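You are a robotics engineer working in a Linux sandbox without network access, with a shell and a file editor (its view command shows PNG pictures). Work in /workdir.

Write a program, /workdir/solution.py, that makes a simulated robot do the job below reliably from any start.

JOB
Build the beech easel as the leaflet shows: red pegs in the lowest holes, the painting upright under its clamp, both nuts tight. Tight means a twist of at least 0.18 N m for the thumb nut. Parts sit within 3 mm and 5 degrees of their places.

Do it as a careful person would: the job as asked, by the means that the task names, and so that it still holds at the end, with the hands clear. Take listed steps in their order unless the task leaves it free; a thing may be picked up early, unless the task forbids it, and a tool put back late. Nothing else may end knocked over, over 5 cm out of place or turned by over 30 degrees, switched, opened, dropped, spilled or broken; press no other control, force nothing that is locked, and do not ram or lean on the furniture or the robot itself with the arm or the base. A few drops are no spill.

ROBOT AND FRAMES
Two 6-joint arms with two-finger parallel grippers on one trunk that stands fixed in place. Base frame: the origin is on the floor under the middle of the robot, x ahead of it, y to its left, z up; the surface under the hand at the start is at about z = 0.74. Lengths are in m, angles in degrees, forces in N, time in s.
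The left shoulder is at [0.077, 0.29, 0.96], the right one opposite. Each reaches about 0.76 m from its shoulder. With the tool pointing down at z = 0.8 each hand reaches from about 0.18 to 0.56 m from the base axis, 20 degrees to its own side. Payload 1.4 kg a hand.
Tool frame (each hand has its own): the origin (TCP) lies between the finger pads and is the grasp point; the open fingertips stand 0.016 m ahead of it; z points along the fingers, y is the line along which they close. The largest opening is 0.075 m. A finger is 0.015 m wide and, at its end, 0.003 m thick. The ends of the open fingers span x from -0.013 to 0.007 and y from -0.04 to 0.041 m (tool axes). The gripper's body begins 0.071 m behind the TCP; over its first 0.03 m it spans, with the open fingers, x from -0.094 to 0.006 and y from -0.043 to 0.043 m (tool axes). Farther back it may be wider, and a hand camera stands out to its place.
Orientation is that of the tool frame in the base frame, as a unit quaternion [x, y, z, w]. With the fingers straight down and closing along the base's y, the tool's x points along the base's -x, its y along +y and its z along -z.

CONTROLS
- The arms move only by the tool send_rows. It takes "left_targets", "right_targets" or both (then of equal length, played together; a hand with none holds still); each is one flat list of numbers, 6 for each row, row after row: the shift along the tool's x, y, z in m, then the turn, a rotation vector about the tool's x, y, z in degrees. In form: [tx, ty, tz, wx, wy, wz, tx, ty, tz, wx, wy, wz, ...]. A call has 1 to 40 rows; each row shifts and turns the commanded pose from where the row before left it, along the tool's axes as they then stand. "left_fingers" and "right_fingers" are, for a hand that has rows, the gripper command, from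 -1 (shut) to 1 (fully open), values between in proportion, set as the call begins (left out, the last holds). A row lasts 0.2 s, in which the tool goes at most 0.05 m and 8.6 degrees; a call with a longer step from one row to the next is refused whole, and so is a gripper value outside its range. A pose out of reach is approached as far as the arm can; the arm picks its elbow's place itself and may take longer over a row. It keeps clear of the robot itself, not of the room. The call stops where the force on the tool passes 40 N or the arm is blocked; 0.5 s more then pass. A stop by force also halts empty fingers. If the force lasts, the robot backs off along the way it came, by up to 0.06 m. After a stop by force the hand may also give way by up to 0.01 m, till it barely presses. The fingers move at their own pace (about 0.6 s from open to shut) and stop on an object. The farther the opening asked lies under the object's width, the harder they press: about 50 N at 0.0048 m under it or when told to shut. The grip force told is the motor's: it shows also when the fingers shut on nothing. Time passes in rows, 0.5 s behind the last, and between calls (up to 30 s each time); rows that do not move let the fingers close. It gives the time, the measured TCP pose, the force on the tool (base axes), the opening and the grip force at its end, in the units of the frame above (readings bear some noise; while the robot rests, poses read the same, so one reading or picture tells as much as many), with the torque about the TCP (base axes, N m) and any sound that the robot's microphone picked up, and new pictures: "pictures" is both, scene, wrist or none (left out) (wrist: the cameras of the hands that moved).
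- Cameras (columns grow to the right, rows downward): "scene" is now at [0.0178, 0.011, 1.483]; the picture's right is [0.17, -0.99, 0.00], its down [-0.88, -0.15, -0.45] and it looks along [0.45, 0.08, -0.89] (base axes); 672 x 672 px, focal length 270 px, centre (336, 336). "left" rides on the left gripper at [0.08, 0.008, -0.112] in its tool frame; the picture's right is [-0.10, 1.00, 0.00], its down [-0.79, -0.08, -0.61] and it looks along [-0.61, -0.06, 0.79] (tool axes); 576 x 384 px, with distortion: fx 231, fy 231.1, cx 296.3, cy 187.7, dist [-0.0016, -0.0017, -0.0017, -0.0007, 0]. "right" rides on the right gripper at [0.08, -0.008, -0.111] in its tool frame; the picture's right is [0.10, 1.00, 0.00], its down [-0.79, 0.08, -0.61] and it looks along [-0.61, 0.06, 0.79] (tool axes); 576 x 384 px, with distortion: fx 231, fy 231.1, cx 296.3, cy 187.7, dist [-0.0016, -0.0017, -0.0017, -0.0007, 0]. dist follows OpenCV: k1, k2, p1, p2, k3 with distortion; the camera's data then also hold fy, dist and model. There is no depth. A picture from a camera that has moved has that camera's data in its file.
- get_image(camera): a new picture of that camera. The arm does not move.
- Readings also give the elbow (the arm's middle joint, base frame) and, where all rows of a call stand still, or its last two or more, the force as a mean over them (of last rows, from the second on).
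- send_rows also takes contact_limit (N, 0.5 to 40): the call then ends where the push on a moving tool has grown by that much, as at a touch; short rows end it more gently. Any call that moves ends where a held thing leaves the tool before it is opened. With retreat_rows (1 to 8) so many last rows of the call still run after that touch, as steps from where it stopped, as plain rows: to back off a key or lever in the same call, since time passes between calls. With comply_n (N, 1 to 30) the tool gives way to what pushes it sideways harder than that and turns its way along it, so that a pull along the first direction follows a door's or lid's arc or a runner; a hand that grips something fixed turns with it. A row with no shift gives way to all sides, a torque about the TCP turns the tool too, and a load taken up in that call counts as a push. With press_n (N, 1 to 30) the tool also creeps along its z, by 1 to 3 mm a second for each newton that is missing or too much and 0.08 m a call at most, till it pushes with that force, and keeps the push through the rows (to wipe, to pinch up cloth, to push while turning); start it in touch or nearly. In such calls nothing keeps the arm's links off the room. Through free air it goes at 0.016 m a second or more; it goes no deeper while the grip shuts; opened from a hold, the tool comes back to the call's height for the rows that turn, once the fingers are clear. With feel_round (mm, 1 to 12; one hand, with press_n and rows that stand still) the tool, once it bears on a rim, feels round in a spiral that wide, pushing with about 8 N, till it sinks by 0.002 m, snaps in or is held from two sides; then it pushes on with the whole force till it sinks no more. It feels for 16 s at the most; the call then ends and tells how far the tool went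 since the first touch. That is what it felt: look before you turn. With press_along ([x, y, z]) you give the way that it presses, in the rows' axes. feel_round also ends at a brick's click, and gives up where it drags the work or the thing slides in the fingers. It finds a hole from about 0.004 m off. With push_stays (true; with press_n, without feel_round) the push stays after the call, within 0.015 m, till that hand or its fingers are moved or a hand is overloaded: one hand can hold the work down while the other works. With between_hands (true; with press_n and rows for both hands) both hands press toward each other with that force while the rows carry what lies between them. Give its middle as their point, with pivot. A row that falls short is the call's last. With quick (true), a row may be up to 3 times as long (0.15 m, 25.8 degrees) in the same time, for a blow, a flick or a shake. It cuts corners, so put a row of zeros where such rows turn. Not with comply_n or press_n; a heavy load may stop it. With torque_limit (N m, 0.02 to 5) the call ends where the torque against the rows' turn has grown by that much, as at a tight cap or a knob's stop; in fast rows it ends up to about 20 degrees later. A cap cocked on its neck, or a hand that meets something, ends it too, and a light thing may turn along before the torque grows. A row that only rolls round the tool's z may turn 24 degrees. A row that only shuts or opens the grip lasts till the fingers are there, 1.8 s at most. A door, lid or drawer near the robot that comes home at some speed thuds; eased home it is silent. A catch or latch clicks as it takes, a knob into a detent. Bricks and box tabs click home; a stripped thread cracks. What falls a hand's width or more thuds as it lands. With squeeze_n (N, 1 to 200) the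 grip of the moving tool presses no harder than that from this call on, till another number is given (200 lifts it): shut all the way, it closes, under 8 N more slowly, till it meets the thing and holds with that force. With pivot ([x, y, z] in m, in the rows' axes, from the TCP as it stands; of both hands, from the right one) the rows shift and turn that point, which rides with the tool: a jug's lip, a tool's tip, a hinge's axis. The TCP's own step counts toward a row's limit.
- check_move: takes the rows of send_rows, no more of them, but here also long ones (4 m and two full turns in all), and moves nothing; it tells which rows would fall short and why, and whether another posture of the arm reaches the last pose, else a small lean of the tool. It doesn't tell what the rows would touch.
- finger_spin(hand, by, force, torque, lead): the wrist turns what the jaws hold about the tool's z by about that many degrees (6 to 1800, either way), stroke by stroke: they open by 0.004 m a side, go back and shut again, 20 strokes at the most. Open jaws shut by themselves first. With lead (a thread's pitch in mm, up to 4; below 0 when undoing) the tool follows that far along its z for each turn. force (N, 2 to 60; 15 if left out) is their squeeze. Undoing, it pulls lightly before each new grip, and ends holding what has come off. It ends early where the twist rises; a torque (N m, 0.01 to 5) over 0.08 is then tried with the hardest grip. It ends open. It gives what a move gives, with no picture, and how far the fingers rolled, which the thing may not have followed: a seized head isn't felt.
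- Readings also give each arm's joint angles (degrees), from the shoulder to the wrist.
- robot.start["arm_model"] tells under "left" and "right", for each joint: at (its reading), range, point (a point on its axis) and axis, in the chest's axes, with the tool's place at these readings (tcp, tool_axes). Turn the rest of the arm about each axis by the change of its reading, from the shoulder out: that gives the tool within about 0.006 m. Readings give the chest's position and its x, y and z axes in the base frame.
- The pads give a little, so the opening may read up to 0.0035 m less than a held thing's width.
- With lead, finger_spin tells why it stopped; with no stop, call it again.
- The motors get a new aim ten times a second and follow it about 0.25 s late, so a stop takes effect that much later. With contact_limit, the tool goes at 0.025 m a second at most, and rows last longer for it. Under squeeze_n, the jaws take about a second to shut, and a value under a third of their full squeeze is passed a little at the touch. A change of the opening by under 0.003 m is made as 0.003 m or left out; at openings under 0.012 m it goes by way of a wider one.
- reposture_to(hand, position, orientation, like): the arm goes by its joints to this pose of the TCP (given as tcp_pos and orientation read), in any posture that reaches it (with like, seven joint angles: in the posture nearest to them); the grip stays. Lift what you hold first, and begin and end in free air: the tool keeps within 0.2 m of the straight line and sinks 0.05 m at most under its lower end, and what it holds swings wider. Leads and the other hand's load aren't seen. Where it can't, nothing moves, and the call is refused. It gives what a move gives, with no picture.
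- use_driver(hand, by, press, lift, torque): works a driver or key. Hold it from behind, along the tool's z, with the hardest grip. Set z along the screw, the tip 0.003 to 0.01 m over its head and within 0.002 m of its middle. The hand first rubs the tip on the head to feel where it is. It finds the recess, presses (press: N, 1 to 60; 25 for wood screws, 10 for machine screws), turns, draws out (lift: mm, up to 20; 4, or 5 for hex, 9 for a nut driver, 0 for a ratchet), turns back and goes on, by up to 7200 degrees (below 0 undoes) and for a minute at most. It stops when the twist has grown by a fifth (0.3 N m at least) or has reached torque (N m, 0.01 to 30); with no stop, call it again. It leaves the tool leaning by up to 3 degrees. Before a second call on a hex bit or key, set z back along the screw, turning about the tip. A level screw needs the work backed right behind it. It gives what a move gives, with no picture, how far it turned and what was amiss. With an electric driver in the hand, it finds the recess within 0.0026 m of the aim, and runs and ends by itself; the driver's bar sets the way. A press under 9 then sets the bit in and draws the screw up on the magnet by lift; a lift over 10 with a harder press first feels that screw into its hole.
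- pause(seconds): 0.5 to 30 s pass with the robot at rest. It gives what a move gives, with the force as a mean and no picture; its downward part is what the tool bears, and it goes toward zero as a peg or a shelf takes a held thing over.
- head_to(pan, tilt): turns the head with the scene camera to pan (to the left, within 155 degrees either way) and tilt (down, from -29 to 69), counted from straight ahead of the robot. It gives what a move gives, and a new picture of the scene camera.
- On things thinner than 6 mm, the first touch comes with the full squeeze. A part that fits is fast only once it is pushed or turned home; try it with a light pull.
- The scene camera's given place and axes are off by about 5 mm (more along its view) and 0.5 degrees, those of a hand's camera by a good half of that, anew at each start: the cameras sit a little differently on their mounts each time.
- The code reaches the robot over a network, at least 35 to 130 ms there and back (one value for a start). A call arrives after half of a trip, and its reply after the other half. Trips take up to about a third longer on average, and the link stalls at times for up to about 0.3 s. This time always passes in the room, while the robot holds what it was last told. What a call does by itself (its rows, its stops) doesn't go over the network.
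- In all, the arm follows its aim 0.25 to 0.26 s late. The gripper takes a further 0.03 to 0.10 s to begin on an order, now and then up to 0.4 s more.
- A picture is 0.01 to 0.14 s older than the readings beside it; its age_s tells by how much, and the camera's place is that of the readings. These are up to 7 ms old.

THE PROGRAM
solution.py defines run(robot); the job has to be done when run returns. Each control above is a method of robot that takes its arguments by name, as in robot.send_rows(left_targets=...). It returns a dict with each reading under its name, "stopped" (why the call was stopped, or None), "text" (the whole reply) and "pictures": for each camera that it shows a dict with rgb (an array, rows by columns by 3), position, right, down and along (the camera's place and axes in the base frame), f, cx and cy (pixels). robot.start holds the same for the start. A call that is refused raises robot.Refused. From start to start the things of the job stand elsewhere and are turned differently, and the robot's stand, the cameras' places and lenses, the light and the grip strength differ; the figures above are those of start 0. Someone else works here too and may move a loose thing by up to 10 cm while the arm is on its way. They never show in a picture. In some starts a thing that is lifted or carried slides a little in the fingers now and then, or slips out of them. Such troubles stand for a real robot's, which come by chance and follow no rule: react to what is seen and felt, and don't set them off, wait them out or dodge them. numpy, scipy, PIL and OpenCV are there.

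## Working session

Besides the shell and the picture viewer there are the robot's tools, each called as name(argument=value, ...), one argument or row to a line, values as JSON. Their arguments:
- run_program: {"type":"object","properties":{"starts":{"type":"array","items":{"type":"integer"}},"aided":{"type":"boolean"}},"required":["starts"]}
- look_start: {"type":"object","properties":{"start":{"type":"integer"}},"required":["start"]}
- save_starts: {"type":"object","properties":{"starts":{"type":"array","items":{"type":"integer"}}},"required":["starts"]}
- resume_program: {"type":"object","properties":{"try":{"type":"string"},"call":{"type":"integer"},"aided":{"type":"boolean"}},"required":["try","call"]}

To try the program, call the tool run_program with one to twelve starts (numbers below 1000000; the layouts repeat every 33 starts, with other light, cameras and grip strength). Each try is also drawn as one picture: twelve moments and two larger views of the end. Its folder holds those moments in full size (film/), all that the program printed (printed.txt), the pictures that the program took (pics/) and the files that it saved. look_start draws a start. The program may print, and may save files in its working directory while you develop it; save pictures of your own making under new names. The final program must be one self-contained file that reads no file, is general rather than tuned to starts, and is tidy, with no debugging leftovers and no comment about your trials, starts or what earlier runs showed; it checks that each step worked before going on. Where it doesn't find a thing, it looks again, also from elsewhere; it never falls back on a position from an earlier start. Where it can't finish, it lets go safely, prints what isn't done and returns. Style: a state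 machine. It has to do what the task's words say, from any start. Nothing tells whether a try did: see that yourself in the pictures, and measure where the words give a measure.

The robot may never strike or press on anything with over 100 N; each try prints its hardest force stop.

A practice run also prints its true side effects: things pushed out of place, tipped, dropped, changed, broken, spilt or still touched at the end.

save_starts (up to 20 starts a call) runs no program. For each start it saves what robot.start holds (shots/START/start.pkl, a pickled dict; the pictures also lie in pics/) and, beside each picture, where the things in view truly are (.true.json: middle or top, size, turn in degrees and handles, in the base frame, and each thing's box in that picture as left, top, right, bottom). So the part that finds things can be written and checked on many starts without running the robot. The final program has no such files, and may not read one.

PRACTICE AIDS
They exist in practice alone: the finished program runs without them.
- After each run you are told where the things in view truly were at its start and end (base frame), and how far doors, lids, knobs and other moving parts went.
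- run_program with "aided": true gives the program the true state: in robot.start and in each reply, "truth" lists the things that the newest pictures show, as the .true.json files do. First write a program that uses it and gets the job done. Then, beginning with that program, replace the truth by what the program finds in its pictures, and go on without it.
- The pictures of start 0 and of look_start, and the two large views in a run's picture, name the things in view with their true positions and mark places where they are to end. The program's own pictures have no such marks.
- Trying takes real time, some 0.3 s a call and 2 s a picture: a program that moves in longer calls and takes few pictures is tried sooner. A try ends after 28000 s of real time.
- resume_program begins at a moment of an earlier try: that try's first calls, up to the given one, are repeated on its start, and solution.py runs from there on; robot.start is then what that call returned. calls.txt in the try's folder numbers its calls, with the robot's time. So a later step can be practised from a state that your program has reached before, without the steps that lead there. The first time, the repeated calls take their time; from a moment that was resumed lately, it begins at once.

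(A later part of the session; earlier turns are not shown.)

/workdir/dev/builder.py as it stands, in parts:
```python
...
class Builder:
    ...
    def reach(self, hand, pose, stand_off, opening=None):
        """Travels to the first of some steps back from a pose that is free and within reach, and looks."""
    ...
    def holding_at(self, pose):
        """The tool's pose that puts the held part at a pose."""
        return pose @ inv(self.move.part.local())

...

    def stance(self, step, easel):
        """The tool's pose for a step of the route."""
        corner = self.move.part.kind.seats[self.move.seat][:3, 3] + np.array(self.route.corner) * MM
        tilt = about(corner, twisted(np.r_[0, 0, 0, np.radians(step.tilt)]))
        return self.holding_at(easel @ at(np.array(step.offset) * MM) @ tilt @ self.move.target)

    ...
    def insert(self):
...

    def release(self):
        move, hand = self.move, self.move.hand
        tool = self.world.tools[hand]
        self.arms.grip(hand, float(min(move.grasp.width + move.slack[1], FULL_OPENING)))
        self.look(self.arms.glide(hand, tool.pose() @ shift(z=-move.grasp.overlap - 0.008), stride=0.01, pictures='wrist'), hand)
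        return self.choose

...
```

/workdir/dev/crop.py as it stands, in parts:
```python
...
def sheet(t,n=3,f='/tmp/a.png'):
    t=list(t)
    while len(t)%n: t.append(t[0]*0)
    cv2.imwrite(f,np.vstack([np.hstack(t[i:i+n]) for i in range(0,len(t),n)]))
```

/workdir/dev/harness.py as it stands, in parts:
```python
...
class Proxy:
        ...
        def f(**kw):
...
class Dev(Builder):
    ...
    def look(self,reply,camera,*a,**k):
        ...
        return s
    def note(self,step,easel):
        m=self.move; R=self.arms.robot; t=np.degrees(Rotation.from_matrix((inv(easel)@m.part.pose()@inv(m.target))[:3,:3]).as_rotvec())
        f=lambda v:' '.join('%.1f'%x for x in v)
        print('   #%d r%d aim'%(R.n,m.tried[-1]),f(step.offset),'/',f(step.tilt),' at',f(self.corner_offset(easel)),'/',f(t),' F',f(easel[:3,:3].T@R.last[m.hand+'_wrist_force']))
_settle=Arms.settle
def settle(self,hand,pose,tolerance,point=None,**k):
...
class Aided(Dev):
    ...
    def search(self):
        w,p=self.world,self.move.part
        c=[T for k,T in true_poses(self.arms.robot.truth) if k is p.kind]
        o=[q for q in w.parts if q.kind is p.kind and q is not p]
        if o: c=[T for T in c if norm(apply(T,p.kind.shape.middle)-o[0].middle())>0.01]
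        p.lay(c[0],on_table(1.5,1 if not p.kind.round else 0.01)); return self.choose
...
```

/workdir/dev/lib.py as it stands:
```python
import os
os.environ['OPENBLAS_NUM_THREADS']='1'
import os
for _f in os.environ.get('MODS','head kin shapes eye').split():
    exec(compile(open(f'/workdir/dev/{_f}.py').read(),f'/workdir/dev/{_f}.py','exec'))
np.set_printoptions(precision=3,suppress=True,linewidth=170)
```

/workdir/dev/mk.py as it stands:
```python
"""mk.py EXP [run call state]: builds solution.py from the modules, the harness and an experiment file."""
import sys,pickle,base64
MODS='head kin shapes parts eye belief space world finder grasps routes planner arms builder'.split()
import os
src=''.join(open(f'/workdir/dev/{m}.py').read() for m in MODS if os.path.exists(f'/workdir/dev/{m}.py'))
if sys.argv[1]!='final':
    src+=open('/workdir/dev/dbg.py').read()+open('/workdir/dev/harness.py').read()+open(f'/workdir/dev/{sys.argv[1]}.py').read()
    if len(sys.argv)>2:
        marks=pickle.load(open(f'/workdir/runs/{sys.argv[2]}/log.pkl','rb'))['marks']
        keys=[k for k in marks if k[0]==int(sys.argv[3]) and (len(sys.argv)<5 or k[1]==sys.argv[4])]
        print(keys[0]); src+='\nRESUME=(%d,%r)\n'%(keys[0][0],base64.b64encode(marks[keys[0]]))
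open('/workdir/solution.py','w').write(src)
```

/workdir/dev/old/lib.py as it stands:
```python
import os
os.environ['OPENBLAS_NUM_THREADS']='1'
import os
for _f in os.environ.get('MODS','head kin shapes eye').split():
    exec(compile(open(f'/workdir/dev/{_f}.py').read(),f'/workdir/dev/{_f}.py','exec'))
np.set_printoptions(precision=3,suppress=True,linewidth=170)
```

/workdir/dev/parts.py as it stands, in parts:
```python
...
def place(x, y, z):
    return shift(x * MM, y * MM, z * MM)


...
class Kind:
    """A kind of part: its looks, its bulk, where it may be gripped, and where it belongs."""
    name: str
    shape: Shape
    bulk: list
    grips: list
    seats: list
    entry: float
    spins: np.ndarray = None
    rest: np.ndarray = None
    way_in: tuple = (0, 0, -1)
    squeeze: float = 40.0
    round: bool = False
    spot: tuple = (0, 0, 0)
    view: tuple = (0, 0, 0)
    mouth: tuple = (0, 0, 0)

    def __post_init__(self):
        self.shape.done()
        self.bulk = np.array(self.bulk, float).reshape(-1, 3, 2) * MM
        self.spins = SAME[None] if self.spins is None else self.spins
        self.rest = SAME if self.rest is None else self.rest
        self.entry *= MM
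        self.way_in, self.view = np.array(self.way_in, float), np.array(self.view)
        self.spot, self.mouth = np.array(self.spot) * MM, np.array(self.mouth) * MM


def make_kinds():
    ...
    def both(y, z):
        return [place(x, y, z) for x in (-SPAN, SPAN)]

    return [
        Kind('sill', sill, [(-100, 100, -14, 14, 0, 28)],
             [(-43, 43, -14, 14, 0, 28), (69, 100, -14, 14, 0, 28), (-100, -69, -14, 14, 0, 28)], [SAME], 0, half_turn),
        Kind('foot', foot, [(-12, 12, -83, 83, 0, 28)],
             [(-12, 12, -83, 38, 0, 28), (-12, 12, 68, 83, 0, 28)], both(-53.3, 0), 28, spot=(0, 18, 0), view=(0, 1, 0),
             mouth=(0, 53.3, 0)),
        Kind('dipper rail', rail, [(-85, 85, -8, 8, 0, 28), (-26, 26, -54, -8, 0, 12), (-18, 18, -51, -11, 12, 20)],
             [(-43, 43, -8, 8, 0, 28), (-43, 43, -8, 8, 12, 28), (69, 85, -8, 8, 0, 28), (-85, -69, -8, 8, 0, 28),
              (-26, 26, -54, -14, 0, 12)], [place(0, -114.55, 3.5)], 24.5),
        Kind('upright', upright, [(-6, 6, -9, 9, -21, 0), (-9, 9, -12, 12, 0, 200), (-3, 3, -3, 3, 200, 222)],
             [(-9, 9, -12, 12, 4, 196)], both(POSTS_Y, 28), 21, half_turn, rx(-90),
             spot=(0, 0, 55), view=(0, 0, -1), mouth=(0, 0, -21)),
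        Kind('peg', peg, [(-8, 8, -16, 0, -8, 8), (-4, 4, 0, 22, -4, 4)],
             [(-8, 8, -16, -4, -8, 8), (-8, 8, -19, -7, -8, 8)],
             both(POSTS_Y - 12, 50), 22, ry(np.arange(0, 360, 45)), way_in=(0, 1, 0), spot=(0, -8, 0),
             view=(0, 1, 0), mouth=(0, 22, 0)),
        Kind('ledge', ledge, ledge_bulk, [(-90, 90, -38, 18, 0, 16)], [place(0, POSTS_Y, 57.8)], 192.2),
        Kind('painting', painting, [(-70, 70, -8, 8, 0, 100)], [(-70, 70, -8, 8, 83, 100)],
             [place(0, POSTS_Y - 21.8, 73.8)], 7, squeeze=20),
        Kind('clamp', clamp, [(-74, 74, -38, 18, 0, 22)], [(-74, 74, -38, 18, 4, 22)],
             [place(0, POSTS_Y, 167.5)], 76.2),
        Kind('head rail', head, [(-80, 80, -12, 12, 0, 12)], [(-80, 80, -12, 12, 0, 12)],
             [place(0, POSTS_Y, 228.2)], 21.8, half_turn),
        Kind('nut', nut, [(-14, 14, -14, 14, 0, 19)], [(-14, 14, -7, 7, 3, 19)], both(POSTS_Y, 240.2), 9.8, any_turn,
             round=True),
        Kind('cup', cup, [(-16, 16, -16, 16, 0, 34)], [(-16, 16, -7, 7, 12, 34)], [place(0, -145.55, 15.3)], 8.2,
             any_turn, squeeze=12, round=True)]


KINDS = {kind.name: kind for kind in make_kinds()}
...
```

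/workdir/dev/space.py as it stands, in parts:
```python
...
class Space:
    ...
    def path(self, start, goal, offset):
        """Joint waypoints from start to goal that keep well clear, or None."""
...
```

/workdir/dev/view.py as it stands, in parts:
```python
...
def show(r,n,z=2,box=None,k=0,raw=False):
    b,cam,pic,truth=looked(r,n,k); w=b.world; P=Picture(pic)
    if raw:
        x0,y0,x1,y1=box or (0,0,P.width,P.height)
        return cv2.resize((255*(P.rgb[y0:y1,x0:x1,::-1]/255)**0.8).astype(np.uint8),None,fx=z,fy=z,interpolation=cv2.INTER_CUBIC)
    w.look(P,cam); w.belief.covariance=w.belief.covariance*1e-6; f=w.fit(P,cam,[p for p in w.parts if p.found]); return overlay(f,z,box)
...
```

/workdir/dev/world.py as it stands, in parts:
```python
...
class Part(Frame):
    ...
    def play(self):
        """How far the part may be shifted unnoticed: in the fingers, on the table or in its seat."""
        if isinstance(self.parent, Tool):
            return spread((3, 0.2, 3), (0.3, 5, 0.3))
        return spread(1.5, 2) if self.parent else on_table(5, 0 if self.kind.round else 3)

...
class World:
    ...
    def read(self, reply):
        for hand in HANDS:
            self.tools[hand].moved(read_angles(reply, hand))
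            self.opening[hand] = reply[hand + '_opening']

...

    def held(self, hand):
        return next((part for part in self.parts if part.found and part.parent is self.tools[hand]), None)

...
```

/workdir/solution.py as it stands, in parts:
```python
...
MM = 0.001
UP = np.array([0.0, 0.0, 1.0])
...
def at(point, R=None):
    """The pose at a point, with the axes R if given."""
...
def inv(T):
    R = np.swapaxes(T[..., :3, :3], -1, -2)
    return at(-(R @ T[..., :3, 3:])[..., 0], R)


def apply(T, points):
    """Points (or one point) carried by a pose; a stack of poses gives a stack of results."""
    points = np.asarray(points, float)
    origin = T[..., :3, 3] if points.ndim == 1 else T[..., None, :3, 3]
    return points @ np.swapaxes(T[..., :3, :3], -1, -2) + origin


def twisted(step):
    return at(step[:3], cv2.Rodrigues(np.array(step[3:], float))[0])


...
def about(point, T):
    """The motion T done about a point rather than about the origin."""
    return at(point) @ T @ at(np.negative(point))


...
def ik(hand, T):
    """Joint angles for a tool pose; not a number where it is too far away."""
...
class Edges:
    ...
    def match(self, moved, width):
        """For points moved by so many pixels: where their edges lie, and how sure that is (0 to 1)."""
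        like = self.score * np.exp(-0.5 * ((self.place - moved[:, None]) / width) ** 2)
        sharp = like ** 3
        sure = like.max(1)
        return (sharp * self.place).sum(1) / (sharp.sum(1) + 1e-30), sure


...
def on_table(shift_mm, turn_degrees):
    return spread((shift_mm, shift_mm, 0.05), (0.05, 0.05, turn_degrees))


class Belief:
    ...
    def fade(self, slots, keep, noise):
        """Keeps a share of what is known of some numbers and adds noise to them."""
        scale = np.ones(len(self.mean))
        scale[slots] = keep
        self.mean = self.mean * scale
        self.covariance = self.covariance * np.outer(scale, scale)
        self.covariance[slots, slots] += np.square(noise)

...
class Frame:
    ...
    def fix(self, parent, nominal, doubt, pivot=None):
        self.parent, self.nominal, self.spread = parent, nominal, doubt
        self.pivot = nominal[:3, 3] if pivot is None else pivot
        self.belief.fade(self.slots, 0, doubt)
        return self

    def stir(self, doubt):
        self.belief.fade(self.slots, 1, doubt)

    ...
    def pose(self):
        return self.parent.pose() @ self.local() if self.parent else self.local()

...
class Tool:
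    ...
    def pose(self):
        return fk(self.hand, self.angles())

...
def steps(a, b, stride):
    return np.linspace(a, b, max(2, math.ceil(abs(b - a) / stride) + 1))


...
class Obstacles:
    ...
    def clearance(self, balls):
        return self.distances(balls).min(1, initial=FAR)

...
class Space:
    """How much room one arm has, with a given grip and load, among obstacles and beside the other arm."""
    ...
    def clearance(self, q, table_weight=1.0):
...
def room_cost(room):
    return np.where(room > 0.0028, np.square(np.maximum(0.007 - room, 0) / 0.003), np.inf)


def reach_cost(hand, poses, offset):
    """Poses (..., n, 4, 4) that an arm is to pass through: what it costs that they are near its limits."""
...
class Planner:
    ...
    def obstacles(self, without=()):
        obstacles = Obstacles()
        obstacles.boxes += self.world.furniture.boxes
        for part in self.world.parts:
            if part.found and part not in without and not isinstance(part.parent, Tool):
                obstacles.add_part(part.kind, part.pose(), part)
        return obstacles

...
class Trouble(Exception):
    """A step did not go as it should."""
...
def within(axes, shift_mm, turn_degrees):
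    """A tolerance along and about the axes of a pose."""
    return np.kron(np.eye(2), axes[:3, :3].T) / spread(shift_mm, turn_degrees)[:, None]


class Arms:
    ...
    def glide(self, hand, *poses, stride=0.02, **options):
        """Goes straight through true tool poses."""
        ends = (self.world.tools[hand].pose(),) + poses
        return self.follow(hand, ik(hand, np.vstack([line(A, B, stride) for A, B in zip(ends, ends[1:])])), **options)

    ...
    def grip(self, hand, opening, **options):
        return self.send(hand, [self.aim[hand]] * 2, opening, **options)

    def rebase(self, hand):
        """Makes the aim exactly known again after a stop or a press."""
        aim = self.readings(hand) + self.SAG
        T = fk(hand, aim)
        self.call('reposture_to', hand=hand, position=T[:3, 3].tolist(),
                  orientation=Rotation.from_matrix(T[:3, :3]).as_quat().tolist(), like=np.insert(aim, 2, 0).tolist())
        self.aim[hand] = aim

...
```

```bash
cd /workdir/runs/025_start0; ls pics | grep png | sed -n 40,75p | tr '\n' ' '; sed -n 158,175p calls.txt | cut -c1-150; cat /workdir/dev/crop.py
```

```text
108_left.png 118_left.png 120_left.png 130_left.png 132_left.png 136_right.png 137_right.png 140_right.png 143_right.png 146_right.png 149_left.png 150_left.png 154_left.png 155_left.png 158_left.png 169_left.png 171_left.png 182_left.png 184_left.png 186_left.png 187_left.png 192_left.png 194_left.png 196_left.png 210_left.png 212_left.png 224_left.png 226_left.png 239_left.png 241_left.png 249_left.png 251_left.png 260_left.png 261_left.png 263_left.png 264_left.png 158 488.2 s send_rows
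159 490.2 s reposture_to
160 491.8 s send_rows
161 494.4 s send_rows
162 496.0 s send_rows
163 497.6 s send_rows
164 499.6 s send_rows
165 501.4 s send_rows
166 504.5 s send_rows
167 506.5 s send_rows
168 508.5 s send_rows
169 510.5 s send_rows
170 512.5 s send_rows
171 514.5 s send_rows
172 517.1 s send_rows
173 518.1 s send_rows
174 520.5 s reposture_to
175 522.2 s send_rows
import pickle,numpy as np,cv2
_L={}
def L(run):
    if run not in _L: _L[run]=pickle.load(open(f'/workdir/runs/{run}/log.pkl','rb'))
    return _L[run]
def C(run,i,x,y,w=120,h=90,z=4):
    im=cv2.copyMakeBorder(L(run)[i]['pic']['rgb'][:,:,::-1],100,100,100,100,cv2.BORDER_CONSTANT)
    c=im[y-h//2+100:y+h//2+100,x-w//2+100:x+w//2+100]
    c=(255*(c/255.)**0.7).astype(np.uint8)
    return cv2.resize(c,None,fx=z,fy=z,interpolation=cv2.INTER_CUBIC)
def sheet(t,n=3,f='/tmp/a.png'):
    t=list(t)
    while len(t)%n: t.append(t[0]*0)
    cv2.imwrite(f,np.vstack([np.hstack(t[i:i+n]) for i in range(0,len(t),n)]))
```

```bash
cd /workdir/runs/025_start0; python3 - <<'E'
import sys; sys.path.insert(0,'/workdir/dev')
from crop import *
import glob
fs=sorted(glob.glob('pics/*_left.png'),key=lambda f:int(f.split('/')[1].split('_')[0]))
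print([f[5:8] for f in fs if 150<int(f[5:8])<215])
sheet([cv2.resize(cv2.imread('pics/%d_left.png'%n),None,fx=1.3,fy=1.3) for n in (192,194,196,210)],2)
E
```

```text
['154', '155', '158', '169', '171', '182', '184', '186', '187', '192', '194', '196', '210', '212']
```

View /tmp/a.png

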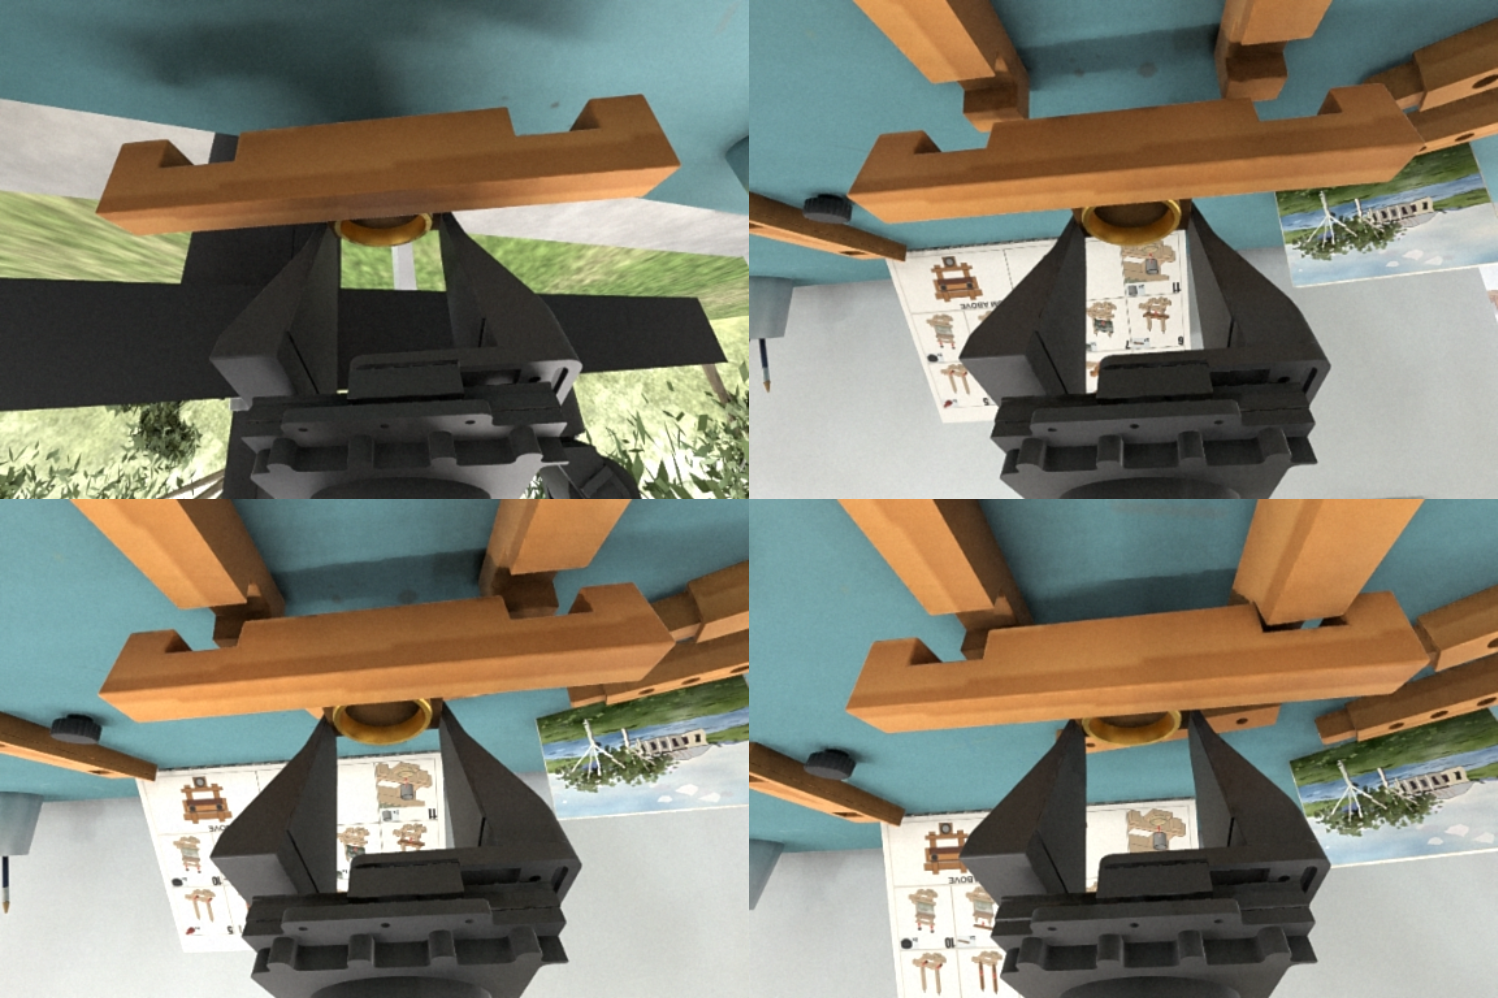

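```bash
cd /workdir/dev; cat > routes.py <<'E'


# ---------------------------------------------------------------- ways into the seats
# A tight joint is entered tilted: one corner is dipped in beside its place, slid to the wall and righted there.
# Offsets from the seat are in mm, tilts are rotation vectors and pushes are in N, all in the easel's axes.

X, Y, NIL = np.array([1.0, 0, 0]), np.array([0, 1.0, 0]), np.zeros(3)


@dataclass
class Stage:
    """Steps (offset, tilt, push) of a corner, the first touching nothing, that are to take the part below a height.

    The axes in `held` are those along which the easel then goes with the part.
    """
    corner: np.ndarray
    steps: list
    below: float
    held: np.ndarray


def hook(way, corner, rim, toward, tilt, push, offset=NIL, lean=NIL, depth=10):
    tilt, push = np.cross(toward * tilt, way), toward * push + 0.7 * way
    return Stage(np.array(corner), [(offset - 3 * toward - way * (rim + 4), lean + tilt, NIL),
                                    (offset - 3 * toward - way * (rim - 3), lean + tilt, 0.7 * way),
                                    (offset + 2 * toward - way * (rim - 4), lean + tilt, push),
                                    (offset + 4 * toward - way * (rim - depth), lean + 0.15 * tilt, push)],
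                 rim - depth / 2, np.abs(toward))


def foot_route(side, seat):
    pitch, yaw = -9 * X, UP * (1 if seat == 0 else -1)
    return [hook(-UP, (12 * side, 38.7, 0), 28, side * X, 8, 0.9, 5 * Y, pitch),
            Stage(np.array([0, 38.7, 0]), [((0, 4, 16.5), pitch, NIL), ((0, -2, 15.5), pitch + yaw, -0.8 * Y),
                                           ((0, -5, 11), 0.2 * pitch + 2 * yaw, -0.8 * Y),
                                           ((0, -6, 5), 2 * yaw, -0.8 * Y)], 9.5, X + Y)]


def rail_route(side):
    def step(x, z, roll, push):
        return (side * x, -7, z), -side * roll * Y, side * push * X

    across = [step(-5, 29, 8, 0), step(-5, 23.5, 8, 0), step(2, 23.5, 8, 0.5), step(4, 14, 4, 0.5),
              step(-5, 14, 4, -0.6), step(4, 14, 4, 0.6), step(5, 10, -1, 0.6)]
    return [Stage(np.array([-43.4 * side, 0, 0]), across, 15.5, NIL), hook(-UP, (0, 8, 12.3), 12.2, Y, 12, 1.8)]


def straight_route(kind, aside):
    way, rim = kind.way_in, kind.entry / MM
    depth = min(rim + 1, 14)
    return [Stage(kind.mouth / MM, [(aside - way * (rim + 4), NIL, NIL), (aside - way * (rim - depth), NIL, way)],
                  rim - depth / 2, NIL)]


@functools.cache
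def routes_of(name, seat):
    """The routes into a seat, each a list of stages."""
    kind, signs = KINDS[name], list(itertools.product((1, -1), repeat=2))
    if name == 'foot':
        return [foot_route(side, seat) for side in (1, -1)]
    if name == 'dipper rail':
        return [rail_route(side) for side in (1, -1)]
    if name == 'upright':
        return [[hook(-UP, (6 * x, 9 * y, -21), 21, x * X + y * Y, 8 * X + 6 * Y, 1.0)] for x, y in signs]
    if name == 'peg':
        return [[hook(Y, 22 * Y + 3.7 * toward, 22, toward, 15, 1.0)] for toward in (UP, X, -X, -UP)]
    return [straight_route(kind, 1.2 * (x * X + y * Y)) for x, y in [(0, 0)] + signs]
E
python3 - <<'E'
s=open('/workdir/dev/builder.py').read()
a=s.index('    def stance(self'); b=s.index('    def release(self):')
s=s[:a]+'''    def socket(self):
        """The easel's frame, shifted as the parts that are to take the held one stand."""
        move, easel = self.move, self.planner.easel()
        kind, seat = move.part.kind, move.part.kind.seats[move.seat]
        point = apply(seat, kind.mouth - kind.way_in * kind.entry)
        places = [apply(part.pose() @ inv(part.nominal), point) for part in self.world.parts
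                  if part.kind.name == kind.taker and (len(kind.seats) == 1 or part.seat == move.seat)]
        return at(np.mean(places, 0) - apply(easel, point)) @ easel if places else easel

    def stance(self, easel, corner, offset, tilt=NIL, push=NIL):
        """The tool's pose for a step of a route."""
        corner = apply(self.move.part.kind.seats[self.move.seat], corner * MM)
        tilt = about(corner, twisted(np.r_[NIL, np.radians(tilt)]))
        return self.holding_at(easel @ at(np.array(offset) * MM) @ tilt @ self.move.target)

    def point(self, corner):
        """Where a corner of the held part is."""
        move = self.move
        return apply(move.part.pose() @ inv(move.target) @ move.part.kind.seats[move.seat], corner * MM)

    def offset(self, easel, corner=None):
        """How far a corner of the held part, or else its mouth, is from its place (mm)."""
        kind = self.move.part.kind
        corner = kind.mouth / MM if corner is None else corner
        return apply(inv(easel @ kind.seats[self.move.seat]), self.point(corner)) / MM - corner

    def height(self, easel):
        return -self.offset(easel) @ self.move.part.kind.way_in

    def lean(self, easel, corner, step, **options):
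        reply = self.arms.lean(self.move.hand, self.stance(easel, corner, *step), self.point(corner),
                               easel[:3, :3] @ step[2], **options)
        self.note(easel, corner, step)
        return reply

    def note(self, easel, corner, step):
        pass

    def offer(self):
        """Chooses a route that the arm can follow and brings the part to its beginning."""
        move, hand, kind = self.move, self.move.hand, self.move.part.kind
        tool, easel, routes, costs = self.world.tools[hand], self.socket(), routes_of(kind.name, move.seat), []
        space = Space(hand, self.world.opening[hand], self.planner.obstacles())
        for k, route in enumerate(routes):
            poses = np.array([self.stance(easel, stage.corner, *step) for stage in route for step in stage.steps])
            cost = reach_cost(hand, poses, tool.offset())
            if np.isfinite(cost):
                cost += room_cost(space.clearance(ik(hand, poses)).min() + 0.003)
            costs.append(min(cost, 50) + 3 * move.tried.count(k))
        move.tried.append(int(np.argmin(costs)))
        self.route, self.engaged, self.repeats = list(routes[move.tried[-1]]), False, 0
        back = [at(-easel[:3, :3] @ kind.way_in * distance) for distance in (0.025, 0.012, 0.004)]
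        if len(move.tried) == 1:
            first = self.stance(easel, self.route[0].corner, *self.route[0].steps[0])
            self.reach(hand, first, [lambda T, step=step: step @ T for step in back])
        return self.align

    def align(self):
        hand, kind, stage = self.move.hand, self.move.part.kind, self.route[0]
        offset, tilt, _ = stage.steps[0]
        self.arms.rebase(hand)
        above = self.stance(self.socket(), stage.corner, offset - kind.way_in * (1 if self.engaged else 4), tilt)
        self.look(self.arms.glide(hand, above, stride=0.004, pictures='wrist'), hand)
        easel = self.socket()
        self.arms.settle(hand, self.stance(easel, stage.corner, offset, tilt),
                         within(easel, 0.8 + 1.2 * np.abs(kind.way_in), (1.5, 1.5, 0.7)), self.point(stage.corner))
        return self.insert

    def insert(self):
        easel, stage = self.socket(), self.route[0]
        for step in stage.steps[1:]:
            self.lean(easel, stage.corner, step)
        entered = self.height(easel) < stage.below
        self.world.jolt(easel[:3, :3] @ (self.offset(easel, stage.corner) * stage.held * MM) * (1 if entered else 0.5))
        if entered:
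            self.route, self.engaged, self.repeats = self.route[1:], True, 0
            return self.align if self.route else self.seat
        self.repeats += 1
        return self.align if self.engaged and self.repeats < 5 else self.withdraw

    def seat(self):
        """Takes the entered part the rest of the way."""
        move, hand, part = self.move, self.move.hand, self.move.part
        way, mouth = part.kind.way_in, part.kind.mouth / MM
        self.look(self.arms.grip(hand, None, pictures='wrist'), hand)
        for push in (1.5, 3, 5):
            easel = self.socket()
            reply = self.lean(easel, mouth, (NIL, NIL, push * way), pictures='wrist')
            self.world.jolt(NIL)
            self.look(reply, hand)
            self.note(self.socket(), mouth, (NIL, NIL, NIL))
            if self.height(self.socket()) < 1.5:
                part.fix(self.world.sill, move.target, part.kind.play, apply(move.target, part.kind.mouth))
                part.seat = move.seat
                return self.release
        raise Trouble(f'the {part.kind.name} does not go home')

    def withdraw(self):
        hand, kind, easel = self.move.hand, self.move.part.kind, self.socket()
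        rise = kind.entry + 0.01 - self.height(easel) * MM
        self.arms.glide(hand, at(-easel[:3, :3] @ kind.way_in * rise) @ self.world.tools[hand].pose(), stride=0.004, learn=False)
        self.look(self.arms.grip(hand, None, pictures='wrist'), hand)
        if len(self.move.tried) >= 6:
            raise Trouble(f'the {kind.name} does not go in')
        return self.offer

'''+s[b:]
open('/workdir/dev/builder.py','w').write(s)
s=open('/workdir/dev/world.py').read()
s=s.replace('''    def held(self, hand):''','''    def jolt(self, drift):
        """Notes that the easel has been dragged by about so much, and that its joints may have given."""
        self.sill.nominal, self.sill.pivot = at(drift) @ self.sill.nominal, self.sill.pivot + drift
        self.sill.stir(on_table(2, 1.2))
        for part in self.parts[1:]:
            if part.seat is not None:
                self.belief.fade(part.slots, 0.7, 0.7 * part.kind.play)

    def held(self, hand):''')
open('/workdir/dev/world.py','w').write(s)
s=open('/workdir/dev/parts.py').read()
s=s.replace('''    mouth: tuple = (0, 0, 0)
''','''    mouth: tuple = (0, 0, 0)
    taker: str = None
    play: tuple = (0.4, 0.4, 0.5, 0.5, 0.5)
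''')
s=s.replace('''        self.spot, self.mouth =''','''        self.play = np.r_[np.array([*self.play[:2], 0.15]) * MM, np.radians(self.play[2:])]
        self.spot, self.mouth =''')
s=s.replace("mouth=(0, 53.3, 0)),","mouth=(0, 53.3, 0), play=(0.3, 0.3, 0.1, 0.2, 1.3)),")
s=s.replace("[place(0, -114.55, 3.5)], 24.5),","[place(0, -114.55, 3.5)], 24.5, taker='foot', play=(1.5, 0.5, 1.0, 0.1, 0.4)),")
s=s.replace("mouth=(0, 0, -21)),","mouth=(0, 0, -21), taker='foot', play=(0.6, 0.5, 0.3, 0.3, 1.2)),")
s=s.replace("mouth=(0, 22, 0)),","mouth=(0, 22, 0), taker='upright', play=(0.6, 0.8, 1.5, 3, 1.5)),")
s=s.replace("57.8)], 192.2),","57.8)], 192.2, taker='upright', play=(0.7, 0.5, 1.5, 0.3, 0.4)),")
s=s.replace("7, squeeze=20),","7, squeeze=20, taker='ledge', play=(1.5, 1.2, 1.0, 0.3, 0.8)),")
s=s.replace("167.5)], 76.2),","167.5)], 76.2, taker='upright', play=(0.8, 0.8, 1.5, 0.5, 0.4)),")
s=s.replace("21.8, half_turn),","21.8, half_turn, taker='upright', play=(1.0, 1.0, 0.3, 0.2, 0.7)),")
s=s.replace("             round=True),\n        Kind('cup'","             round=True, taker='upright', play=(0.8, 0.8, 0.5, 0.5, 0)),\n        Kind('cup'")
s=s.replace("squeeze=12, round=True)]","squeeze=12, round=True, taker='dipper rail', play=(1.5, 1.2, 0.5, 0.5, 0))]")
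open('/workdir/dev/parts.py','w').write(s)
s=open('/workdir/dev/harness.py').read()
a=s.index('    def note(self'); b=s.index('_settle=Arms.settle')
s=s[:a]+'''    def note(self,easel,corner,step):
        m=self.move; R=self.arms.robot; t=np.degrees(Rotation.from_matrix((inv(easel)@m.part.pose()@inv(m.target))[:3,:3]).as_rotvec())
        f=lambda v:' '.join('%.1f'%x for x in v).replace('.0','')
        print('   #%d r%d'%(R.n,m.tried[-1]),f(step[0]),'/',f(step[1]),' at',f(self.offset(easel,corner)),'/',f(t),' F',' '.join('%.0f'%x for x in easel[:3,:3].T@R.last[m.hand+'_wrist_force']))
'''+s[b:]
s=s.replace("        w,p=self.world,self.move.part\n","        w,p=self.world,self.move.part\n        self.searches=getattr(self,'searches',0)+1\n        if self.searches>5 or self.troubles: return None\n")
open('/workdir/dev/harness.py','w').write(s)
E
cat > show.sh <<'E'
#!/bin/bash
# show.sh RUN FROM [N]
awk -v n=$2 '{ if (!f && match($0,/^#[0-9]+/) && substr($0,2,RLENGTH-1)+0>=n) f=1 } f' /workdir/runs/$1/printed.txt | grep -v -E "^#.*(choose|take|release|approach|align|insert| seat .* seat)" | sed -e 's/ pain:0\.[0-9]*//' | cut -c1-170 | head -${3:-100}
E
chmod +x show.sh; cd ..; python3 dev/mk.py e1; python3 -c "import ast;ast.parse(open('solution.py').read())"
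```

```text
(no output)
```

run_program(
  starts=[0],
  aided=true,
)

```text
start 0: the program ran to its end; ended at 550 s after 198 calls; force stops 1, the hardest at 42 N; side effects: none; picture: runs/026_start0/film.png
truly, at the start (base frame, m): easel sill middle [0.465, -0.088, 0.754], turned 79.0 degrees; easel foot middle [0.364, 0.382, 0.754], turned -140.0 degrees; easel foot middle [0.373, -0.097, 0.754], turned -171.0 degrees; dipper rail middle [0.264, -0.058, 0.754], turned -69.0 degrees; dipper cup middle [0.3, -0.282, 0.757], turned -91.0 degrees; easel upright middle [0.495, 0.245, 0.752], turned -91.0 degrees; ledge peg middle [0.3, 0.157, 0.748], turned -100.0 degrees; easel upright middle [0.496, 0.285, 0.752], turned -90.0 degrees; ledge peg middle [0.343, 0.198, 0.748], turned -107.0 degrees; easel ledge middle [0.613, -0.152, 0.751], turned 174.0 degrees; small canvas painting middle [0.595, 0.383, 0.79], turned -51.0 degrees; canvas clamp middle [0.425, -0.281, 0.751], turned -1.0 degrees; head rail middle [0.471, 0.126, 0.746], turned 130.0 degrees; thumb nut middle [0.552, -0.073, 0.749], turned -55.0 degrees; thumb nut middle [0.545, -0.253, 0.749], turned -137.0 degrees
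truly, at the end (base frame, m): easel sill middle [0.312, 0.175, 0.754], turned 91.0 degrees; easel foot middle [0.366, 0.119, 0.754], turned 90.0 degrees; easel foot middle [0.365, 0.232, 0.762], turned 91.0 degrees; dipper rail middle [0.45, 0.175, 0.766], turned 90.0 degrees; dipper cup middle [0.3, -0.282, 0.757], turned -91.0 degrees; easel upright middle [0.418, 0.419, 0.752], turned 31.0 degrees; ledge peg middle [0.395, 0.021, 0.748], turned -140.0 degrees; easel upright middle [0.493, 0.422, 0.752], turned 31.0 degrees; ledge peg middle [0.319, 0.021, 0.748], turned 120.0 degrees; easel ledge middle [0.613, -0.152, 0.751], turned 174.0 degrees; small canvas painting middle [0.595, 0.383, 0.79], turned -51.0 degrees; canvas clamp middle [0.425, -0.281, 0.751], turned -1.0 degrees; head rail middle [0.541, 0.197, 0.746], turned 101.0 degrees; thumb nut middle [0.552, -0.073, 0.749], turned -55.0 degrees; thumb nut middle [0.545, -0.253, 0.749], turned -137.0 degrees; leaflet middle [0.819, 0.03, 0.873], turned -90.0 degrees
0
  settle 2.0 1.2 [-0.2  0.2  1.   0.  -0.7  0. ]
  look#169 dipp:0.57 sill[3. 1. 0.] dipp[2.1 1.  2.2]
#169 482s offer dipper rail left seat 0
  look#171 dipp:0.59 pain:0.33 sill[3. 1. 0.] dipp[ 4.3 -0.5  0.3]
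#171 493s align dipper rail left seat 0
  look#173 dipp:0.58 pain:0.26 sill[ 3.   0.9 -0. ] dipp[ 4.5 -0.4  0.5]
  settle 3.9 1.8 1.3 [ 0.3 -0.8 -0.8 -0.   0.1 -0.4]
#175 501s insert dipper rail left seat 0
   #176 r0 -5 -7 23.5 / -0 -8 -0  at -6.5 -7.7 25.2 / -0 -7.8 -0  F -1 -2 1
   #177 r0 2 -7 23.5 / -0 -8 -0  at 4.8 -9.2 23.9 / -0.4 -8.3 0.6  F -0 -0 -1
   #178 r0 4 -7 14 / -0 -4 -0  at 5.2 -10.5 18.3 / -0.4 -3.8 0.3  F 1 3 1
   #179 r0 -5 -7 14 / -0 -4 -0  at -5.5 -8 16.7 / -0.4 -3.8 -0.4  F 0 -0 0
   #180 r0 4 -7 14 / -0 -4 -0  at 1.9 -10.6 15.1 / -0.6 -3.9 0.2  F -1 -0 1
   #181 r0 5 -7 10 / 0 1 0  at 4.8 -9 13.3 / -0.5 0.9 0.2  F -1 -2 1
#181 513s align dipper rail left seat 0
  look#183 dipp:0.67 pain:0.20 sill[ 3.4  1.6 -0. ] dipp[ 4.1 -0.1 -0.4]
  settle 6.4 5.0 5.0 4.9 4.9 [-2.  -4.4 -0.2 -0.4  0.1 -0. ]
#187 525s insert dipper rail left seat 0
   #188 r0 0 -3 9.2 / -12 0 0  at 0.4 -0.6 7.6 / -11.5 -0.1 -0.1  F 0 1 1
   #189 r0 0 2 8.2 / -12 0 0  at -0.9 3.6 6 / -11.2 -0.1 -0.4  F -0 -2 -0
   #190 r0 0 4 2.2 / -1.8 0 0  at -1.5 2.6 4.2 / -2.6 -0.6 -0.5  F -1 1 3
#190 532s seat dipper rail left seat 0
  look#191 dipp:0.61 pain:0.16 sill[3.2 4.8 0. ] dipp[4.8 0.9 0.6]
   #192 r0 0 0 0 / 0 0 0  at -1.7 -3.5 7.4 / -0.8 -0.3 -0.2  F -0 2 6
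  look#192 foot:0.43 dipp:0.68 pain:0.16 sill[4.3 6.3 0. ] dipp[ 4.3  0.5 -0.3]
   #192 r0 0 0 0 / 0 0 0  at -1.9 0.7 10.8 / 5.7 -1.6 1  F -0 2 6
   #193 r0 0 0 0 / 0 0 0  at -0.6 -3.4 4.9 / -0.8 -0.2 0.1  F -2 3 8
  look#193 foot:0.09 dipp:0.40 pain:0.16 sill[3.9 2.1 0. ] dipp[3.1 1.3 0.8]
   #193 r0 0 0 0 / 0 0 0  at -0.3 2.3 12.4 / 7.8 -1.1 -0.9  F -2 3 8
  #194 stops so far: 1, the hardest at 42 N | stopped in row 11 (left hand): the force on the tool passed its limit at 42 N (the readings are from after the stop); the commanded pose is now the measured one
Trouble: the left arm stopped: stopped in row 11 (left hand): the force on the tool passed its limit at 42 N (the readings are from after the stop); the commanded pose is now the measured one.
#194 545s recover dipper rail left seat 0
  #195 stops so far: 1, the hardest at 42 N
  #196 stops so far: 1, the hardest at 42 N
  #197 stops so far: 1, the hardest at 42 N
  #198 stops so far: 1, the hardest at 42 N
#198 550s search dipper rail left seat 0
```

```bash
cd /workdir/dev; ./show.sh 026_start0 76 75 | grep -v "look#"; python3 view.py 026_start0 183 191 192 193
```

```text
  settle 2.3 1.4 0.6 [ 0.2 -0.1 -0.3 -0.3 -0.3  0. ]
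#87 268s offer foot left seat 0
  settle 2.1 2.7 1.5 1.5 1.5 [-0.4 -1.3 -0.4 -0.1  0.3  0.2]
   #95 r0 -3 5 25 / -9 8 0  at -2.6 6.6 25.1 / -8.6 7.8 -0.3  F 1 0 -0
   #96 r0 2 5 24 / -9 8 0  at -0.4 5.6 24.4 / -8.6 8.1 0.2  F -1 -2 3
   #97 r0 4 5 18 / -9 1.2 0  at 0.6 5.8 26 / -8.2 2.3 0.2  F -0 -2 6
#97 295s withdraw foot left seat 0
#99 298s offer foot left seat 0
  settle 4.6 1.5 [-0.5  0.2 -1.2  0.5  0.4 -0. ]
   #103 r1 3 5 25 / -9 -8 0  at 3.8 5.7 25 / -8.8 -8.3 -0.1  F -0 1 1
   #104 r1 -2 5 24 / -9 -8 0  at -4.1 6.1 22.3 / -8.8 -7.8 0.2  F -0 -0 -1
   #105 r1 -4 5 18 / -9 -1.2 0  at -5.1 7.5 16.3 / -8.1 -1.1 -0.1  F -1 -1 -0
  settle 3.4 1.6 2.6 1.3 [0.4 0.9 0.2 0.4 0.6 0.1]
   #111 r1 0 -2 15.5 / -9 0 1  at 0.5 -6 14.8 / -9.5 0.1 1.4  F -1 -0 -0
   #112 r1 0 -5 11 / -1.8 0 2  at 1.4 -9.9 10 / -2.4 0 2.3  F -0 -1 -2
   #113 r1 0 -6 5 / 0 0 2  at 0.2 -9.8 4.4 / -0.6 0.1 2.2  F 0 1 -0
   #115 r1 0 0 0 / 0 0 0  at -0 -0.3 -0.2 / -0.1 -0.3 -0.4  F -0 -1 2
   #115 r1 0 0 0 / 0 0 0  at -0.2 0.1 0.1 / -0 -0.3 -0.4  F -0 -1 2
  settle 1.1 [ 0.2 -0.6 -0.9  0.1 -0.1 -0.1]
#124 360s lay foot right seat None
  settle 4.2 1.7 1.5 [-1.2  0.2 -0.9 -0.4  0.1  0.1]
#137 405s offer foot left seat 1
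  settle 3.6 2.8 3.2 1.4 1.2 [ 0.8 -0.3 -0.8 -0.  -0.3  0.1]
   #145 r1 3 5 25 / -9 -8 0  at 5.8 8.8 24.4 / -8.3 -8.5 0  F 1 1 -0
   #146 r1 -2 5 24 / -9 -8 0  at -3.5 7.8 22.6 / -8.4 -7.6 -0.2  F 0 0 -1
   #147 r1 -4 5 18 / -9 -1.2 0  at -5 8.4 16.2 / -8.2 -1.1 -0.2  F 0 -0 0
  settle 1.2 [-0.2 -0.1 -0.9 -0.2  0.1  0.6]
   #150 r1 0 -2 15.5 / -9 -0 -1  at 1.1 -0.1 16.9 / -8.8 -0.2 -0.9  F 0 1 3
   #151 r1 0 -5 11 / -1.8 -0 -2  at 1.5 2 12.9 / -0.5 -0 -1.7  F 0 1 4
   #152 r1 0 -6 5 / -0 -0 -2  at 1.1 1.5 12.6 / 1.4 -0.2 -2.3  F 0 3 8
  settle 2.0 1.2 [-0.4  0.2 -0.9 -0.5  0.1  0.3]
   #156 r1 0 -2 15.5 / -9 -0 -1  at 0.6 -3.9 15.6 / -9.1 -0.2 -0.7  F -1 -0 -1
   #157 r1 0 -5 11 / -1.8 -0 -2  at 0.3 -7.2 9.2 / -2.3 -0 -2  F 0 0 -2
   #158 r1 0 -6 5 / -0 -0 -2  at 0.1 -7.6 3.7 / -0.5 -0 -2  F 1 1 -1
   #160 r1 0 0 0 / 0 0 0  at 0.8 1.1 -0.3 / 0.3 -0.3 0.4  F -0 3 2
   #160 r1 0 0 0 / 0 0 0  at 0.5 -0.1 -0.2 / 0.2 -0.3 0.1  F -0 3 2
  settle 2.0 1.2 [-0.2  0.2  1.   0.  -0.7  0. ]
#169 482s offer dipper rail left seat 0
  settle 3.9 1.8 1.3 [ 0.3 -0.8 -0.8 -0.   0.1 -0.4]
   #176 r0 -5 -7 23.5 / -0 -8 -0  at -6.5 -7.7 25.2 / -0 -7.8 -0  F -1 -2 1
   #177 r0 2 -7 23.5 / -0 -8 -0  at 4.8 -9.2 23.9 / -0.4 -8.3 0.6  F -0 -0 -1
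   #178 r0 4 -7 14 / -0 -4 -0  at 5.2 -10.5 18.3 / -0.4 -3.8 0.3  F 1 3 1
   #179 r0 -5 -7 14 / -0 -4 -0  at -5.5 -8 16.7 / -0.4 -3.8 -0.4  F 0 -0 0
```

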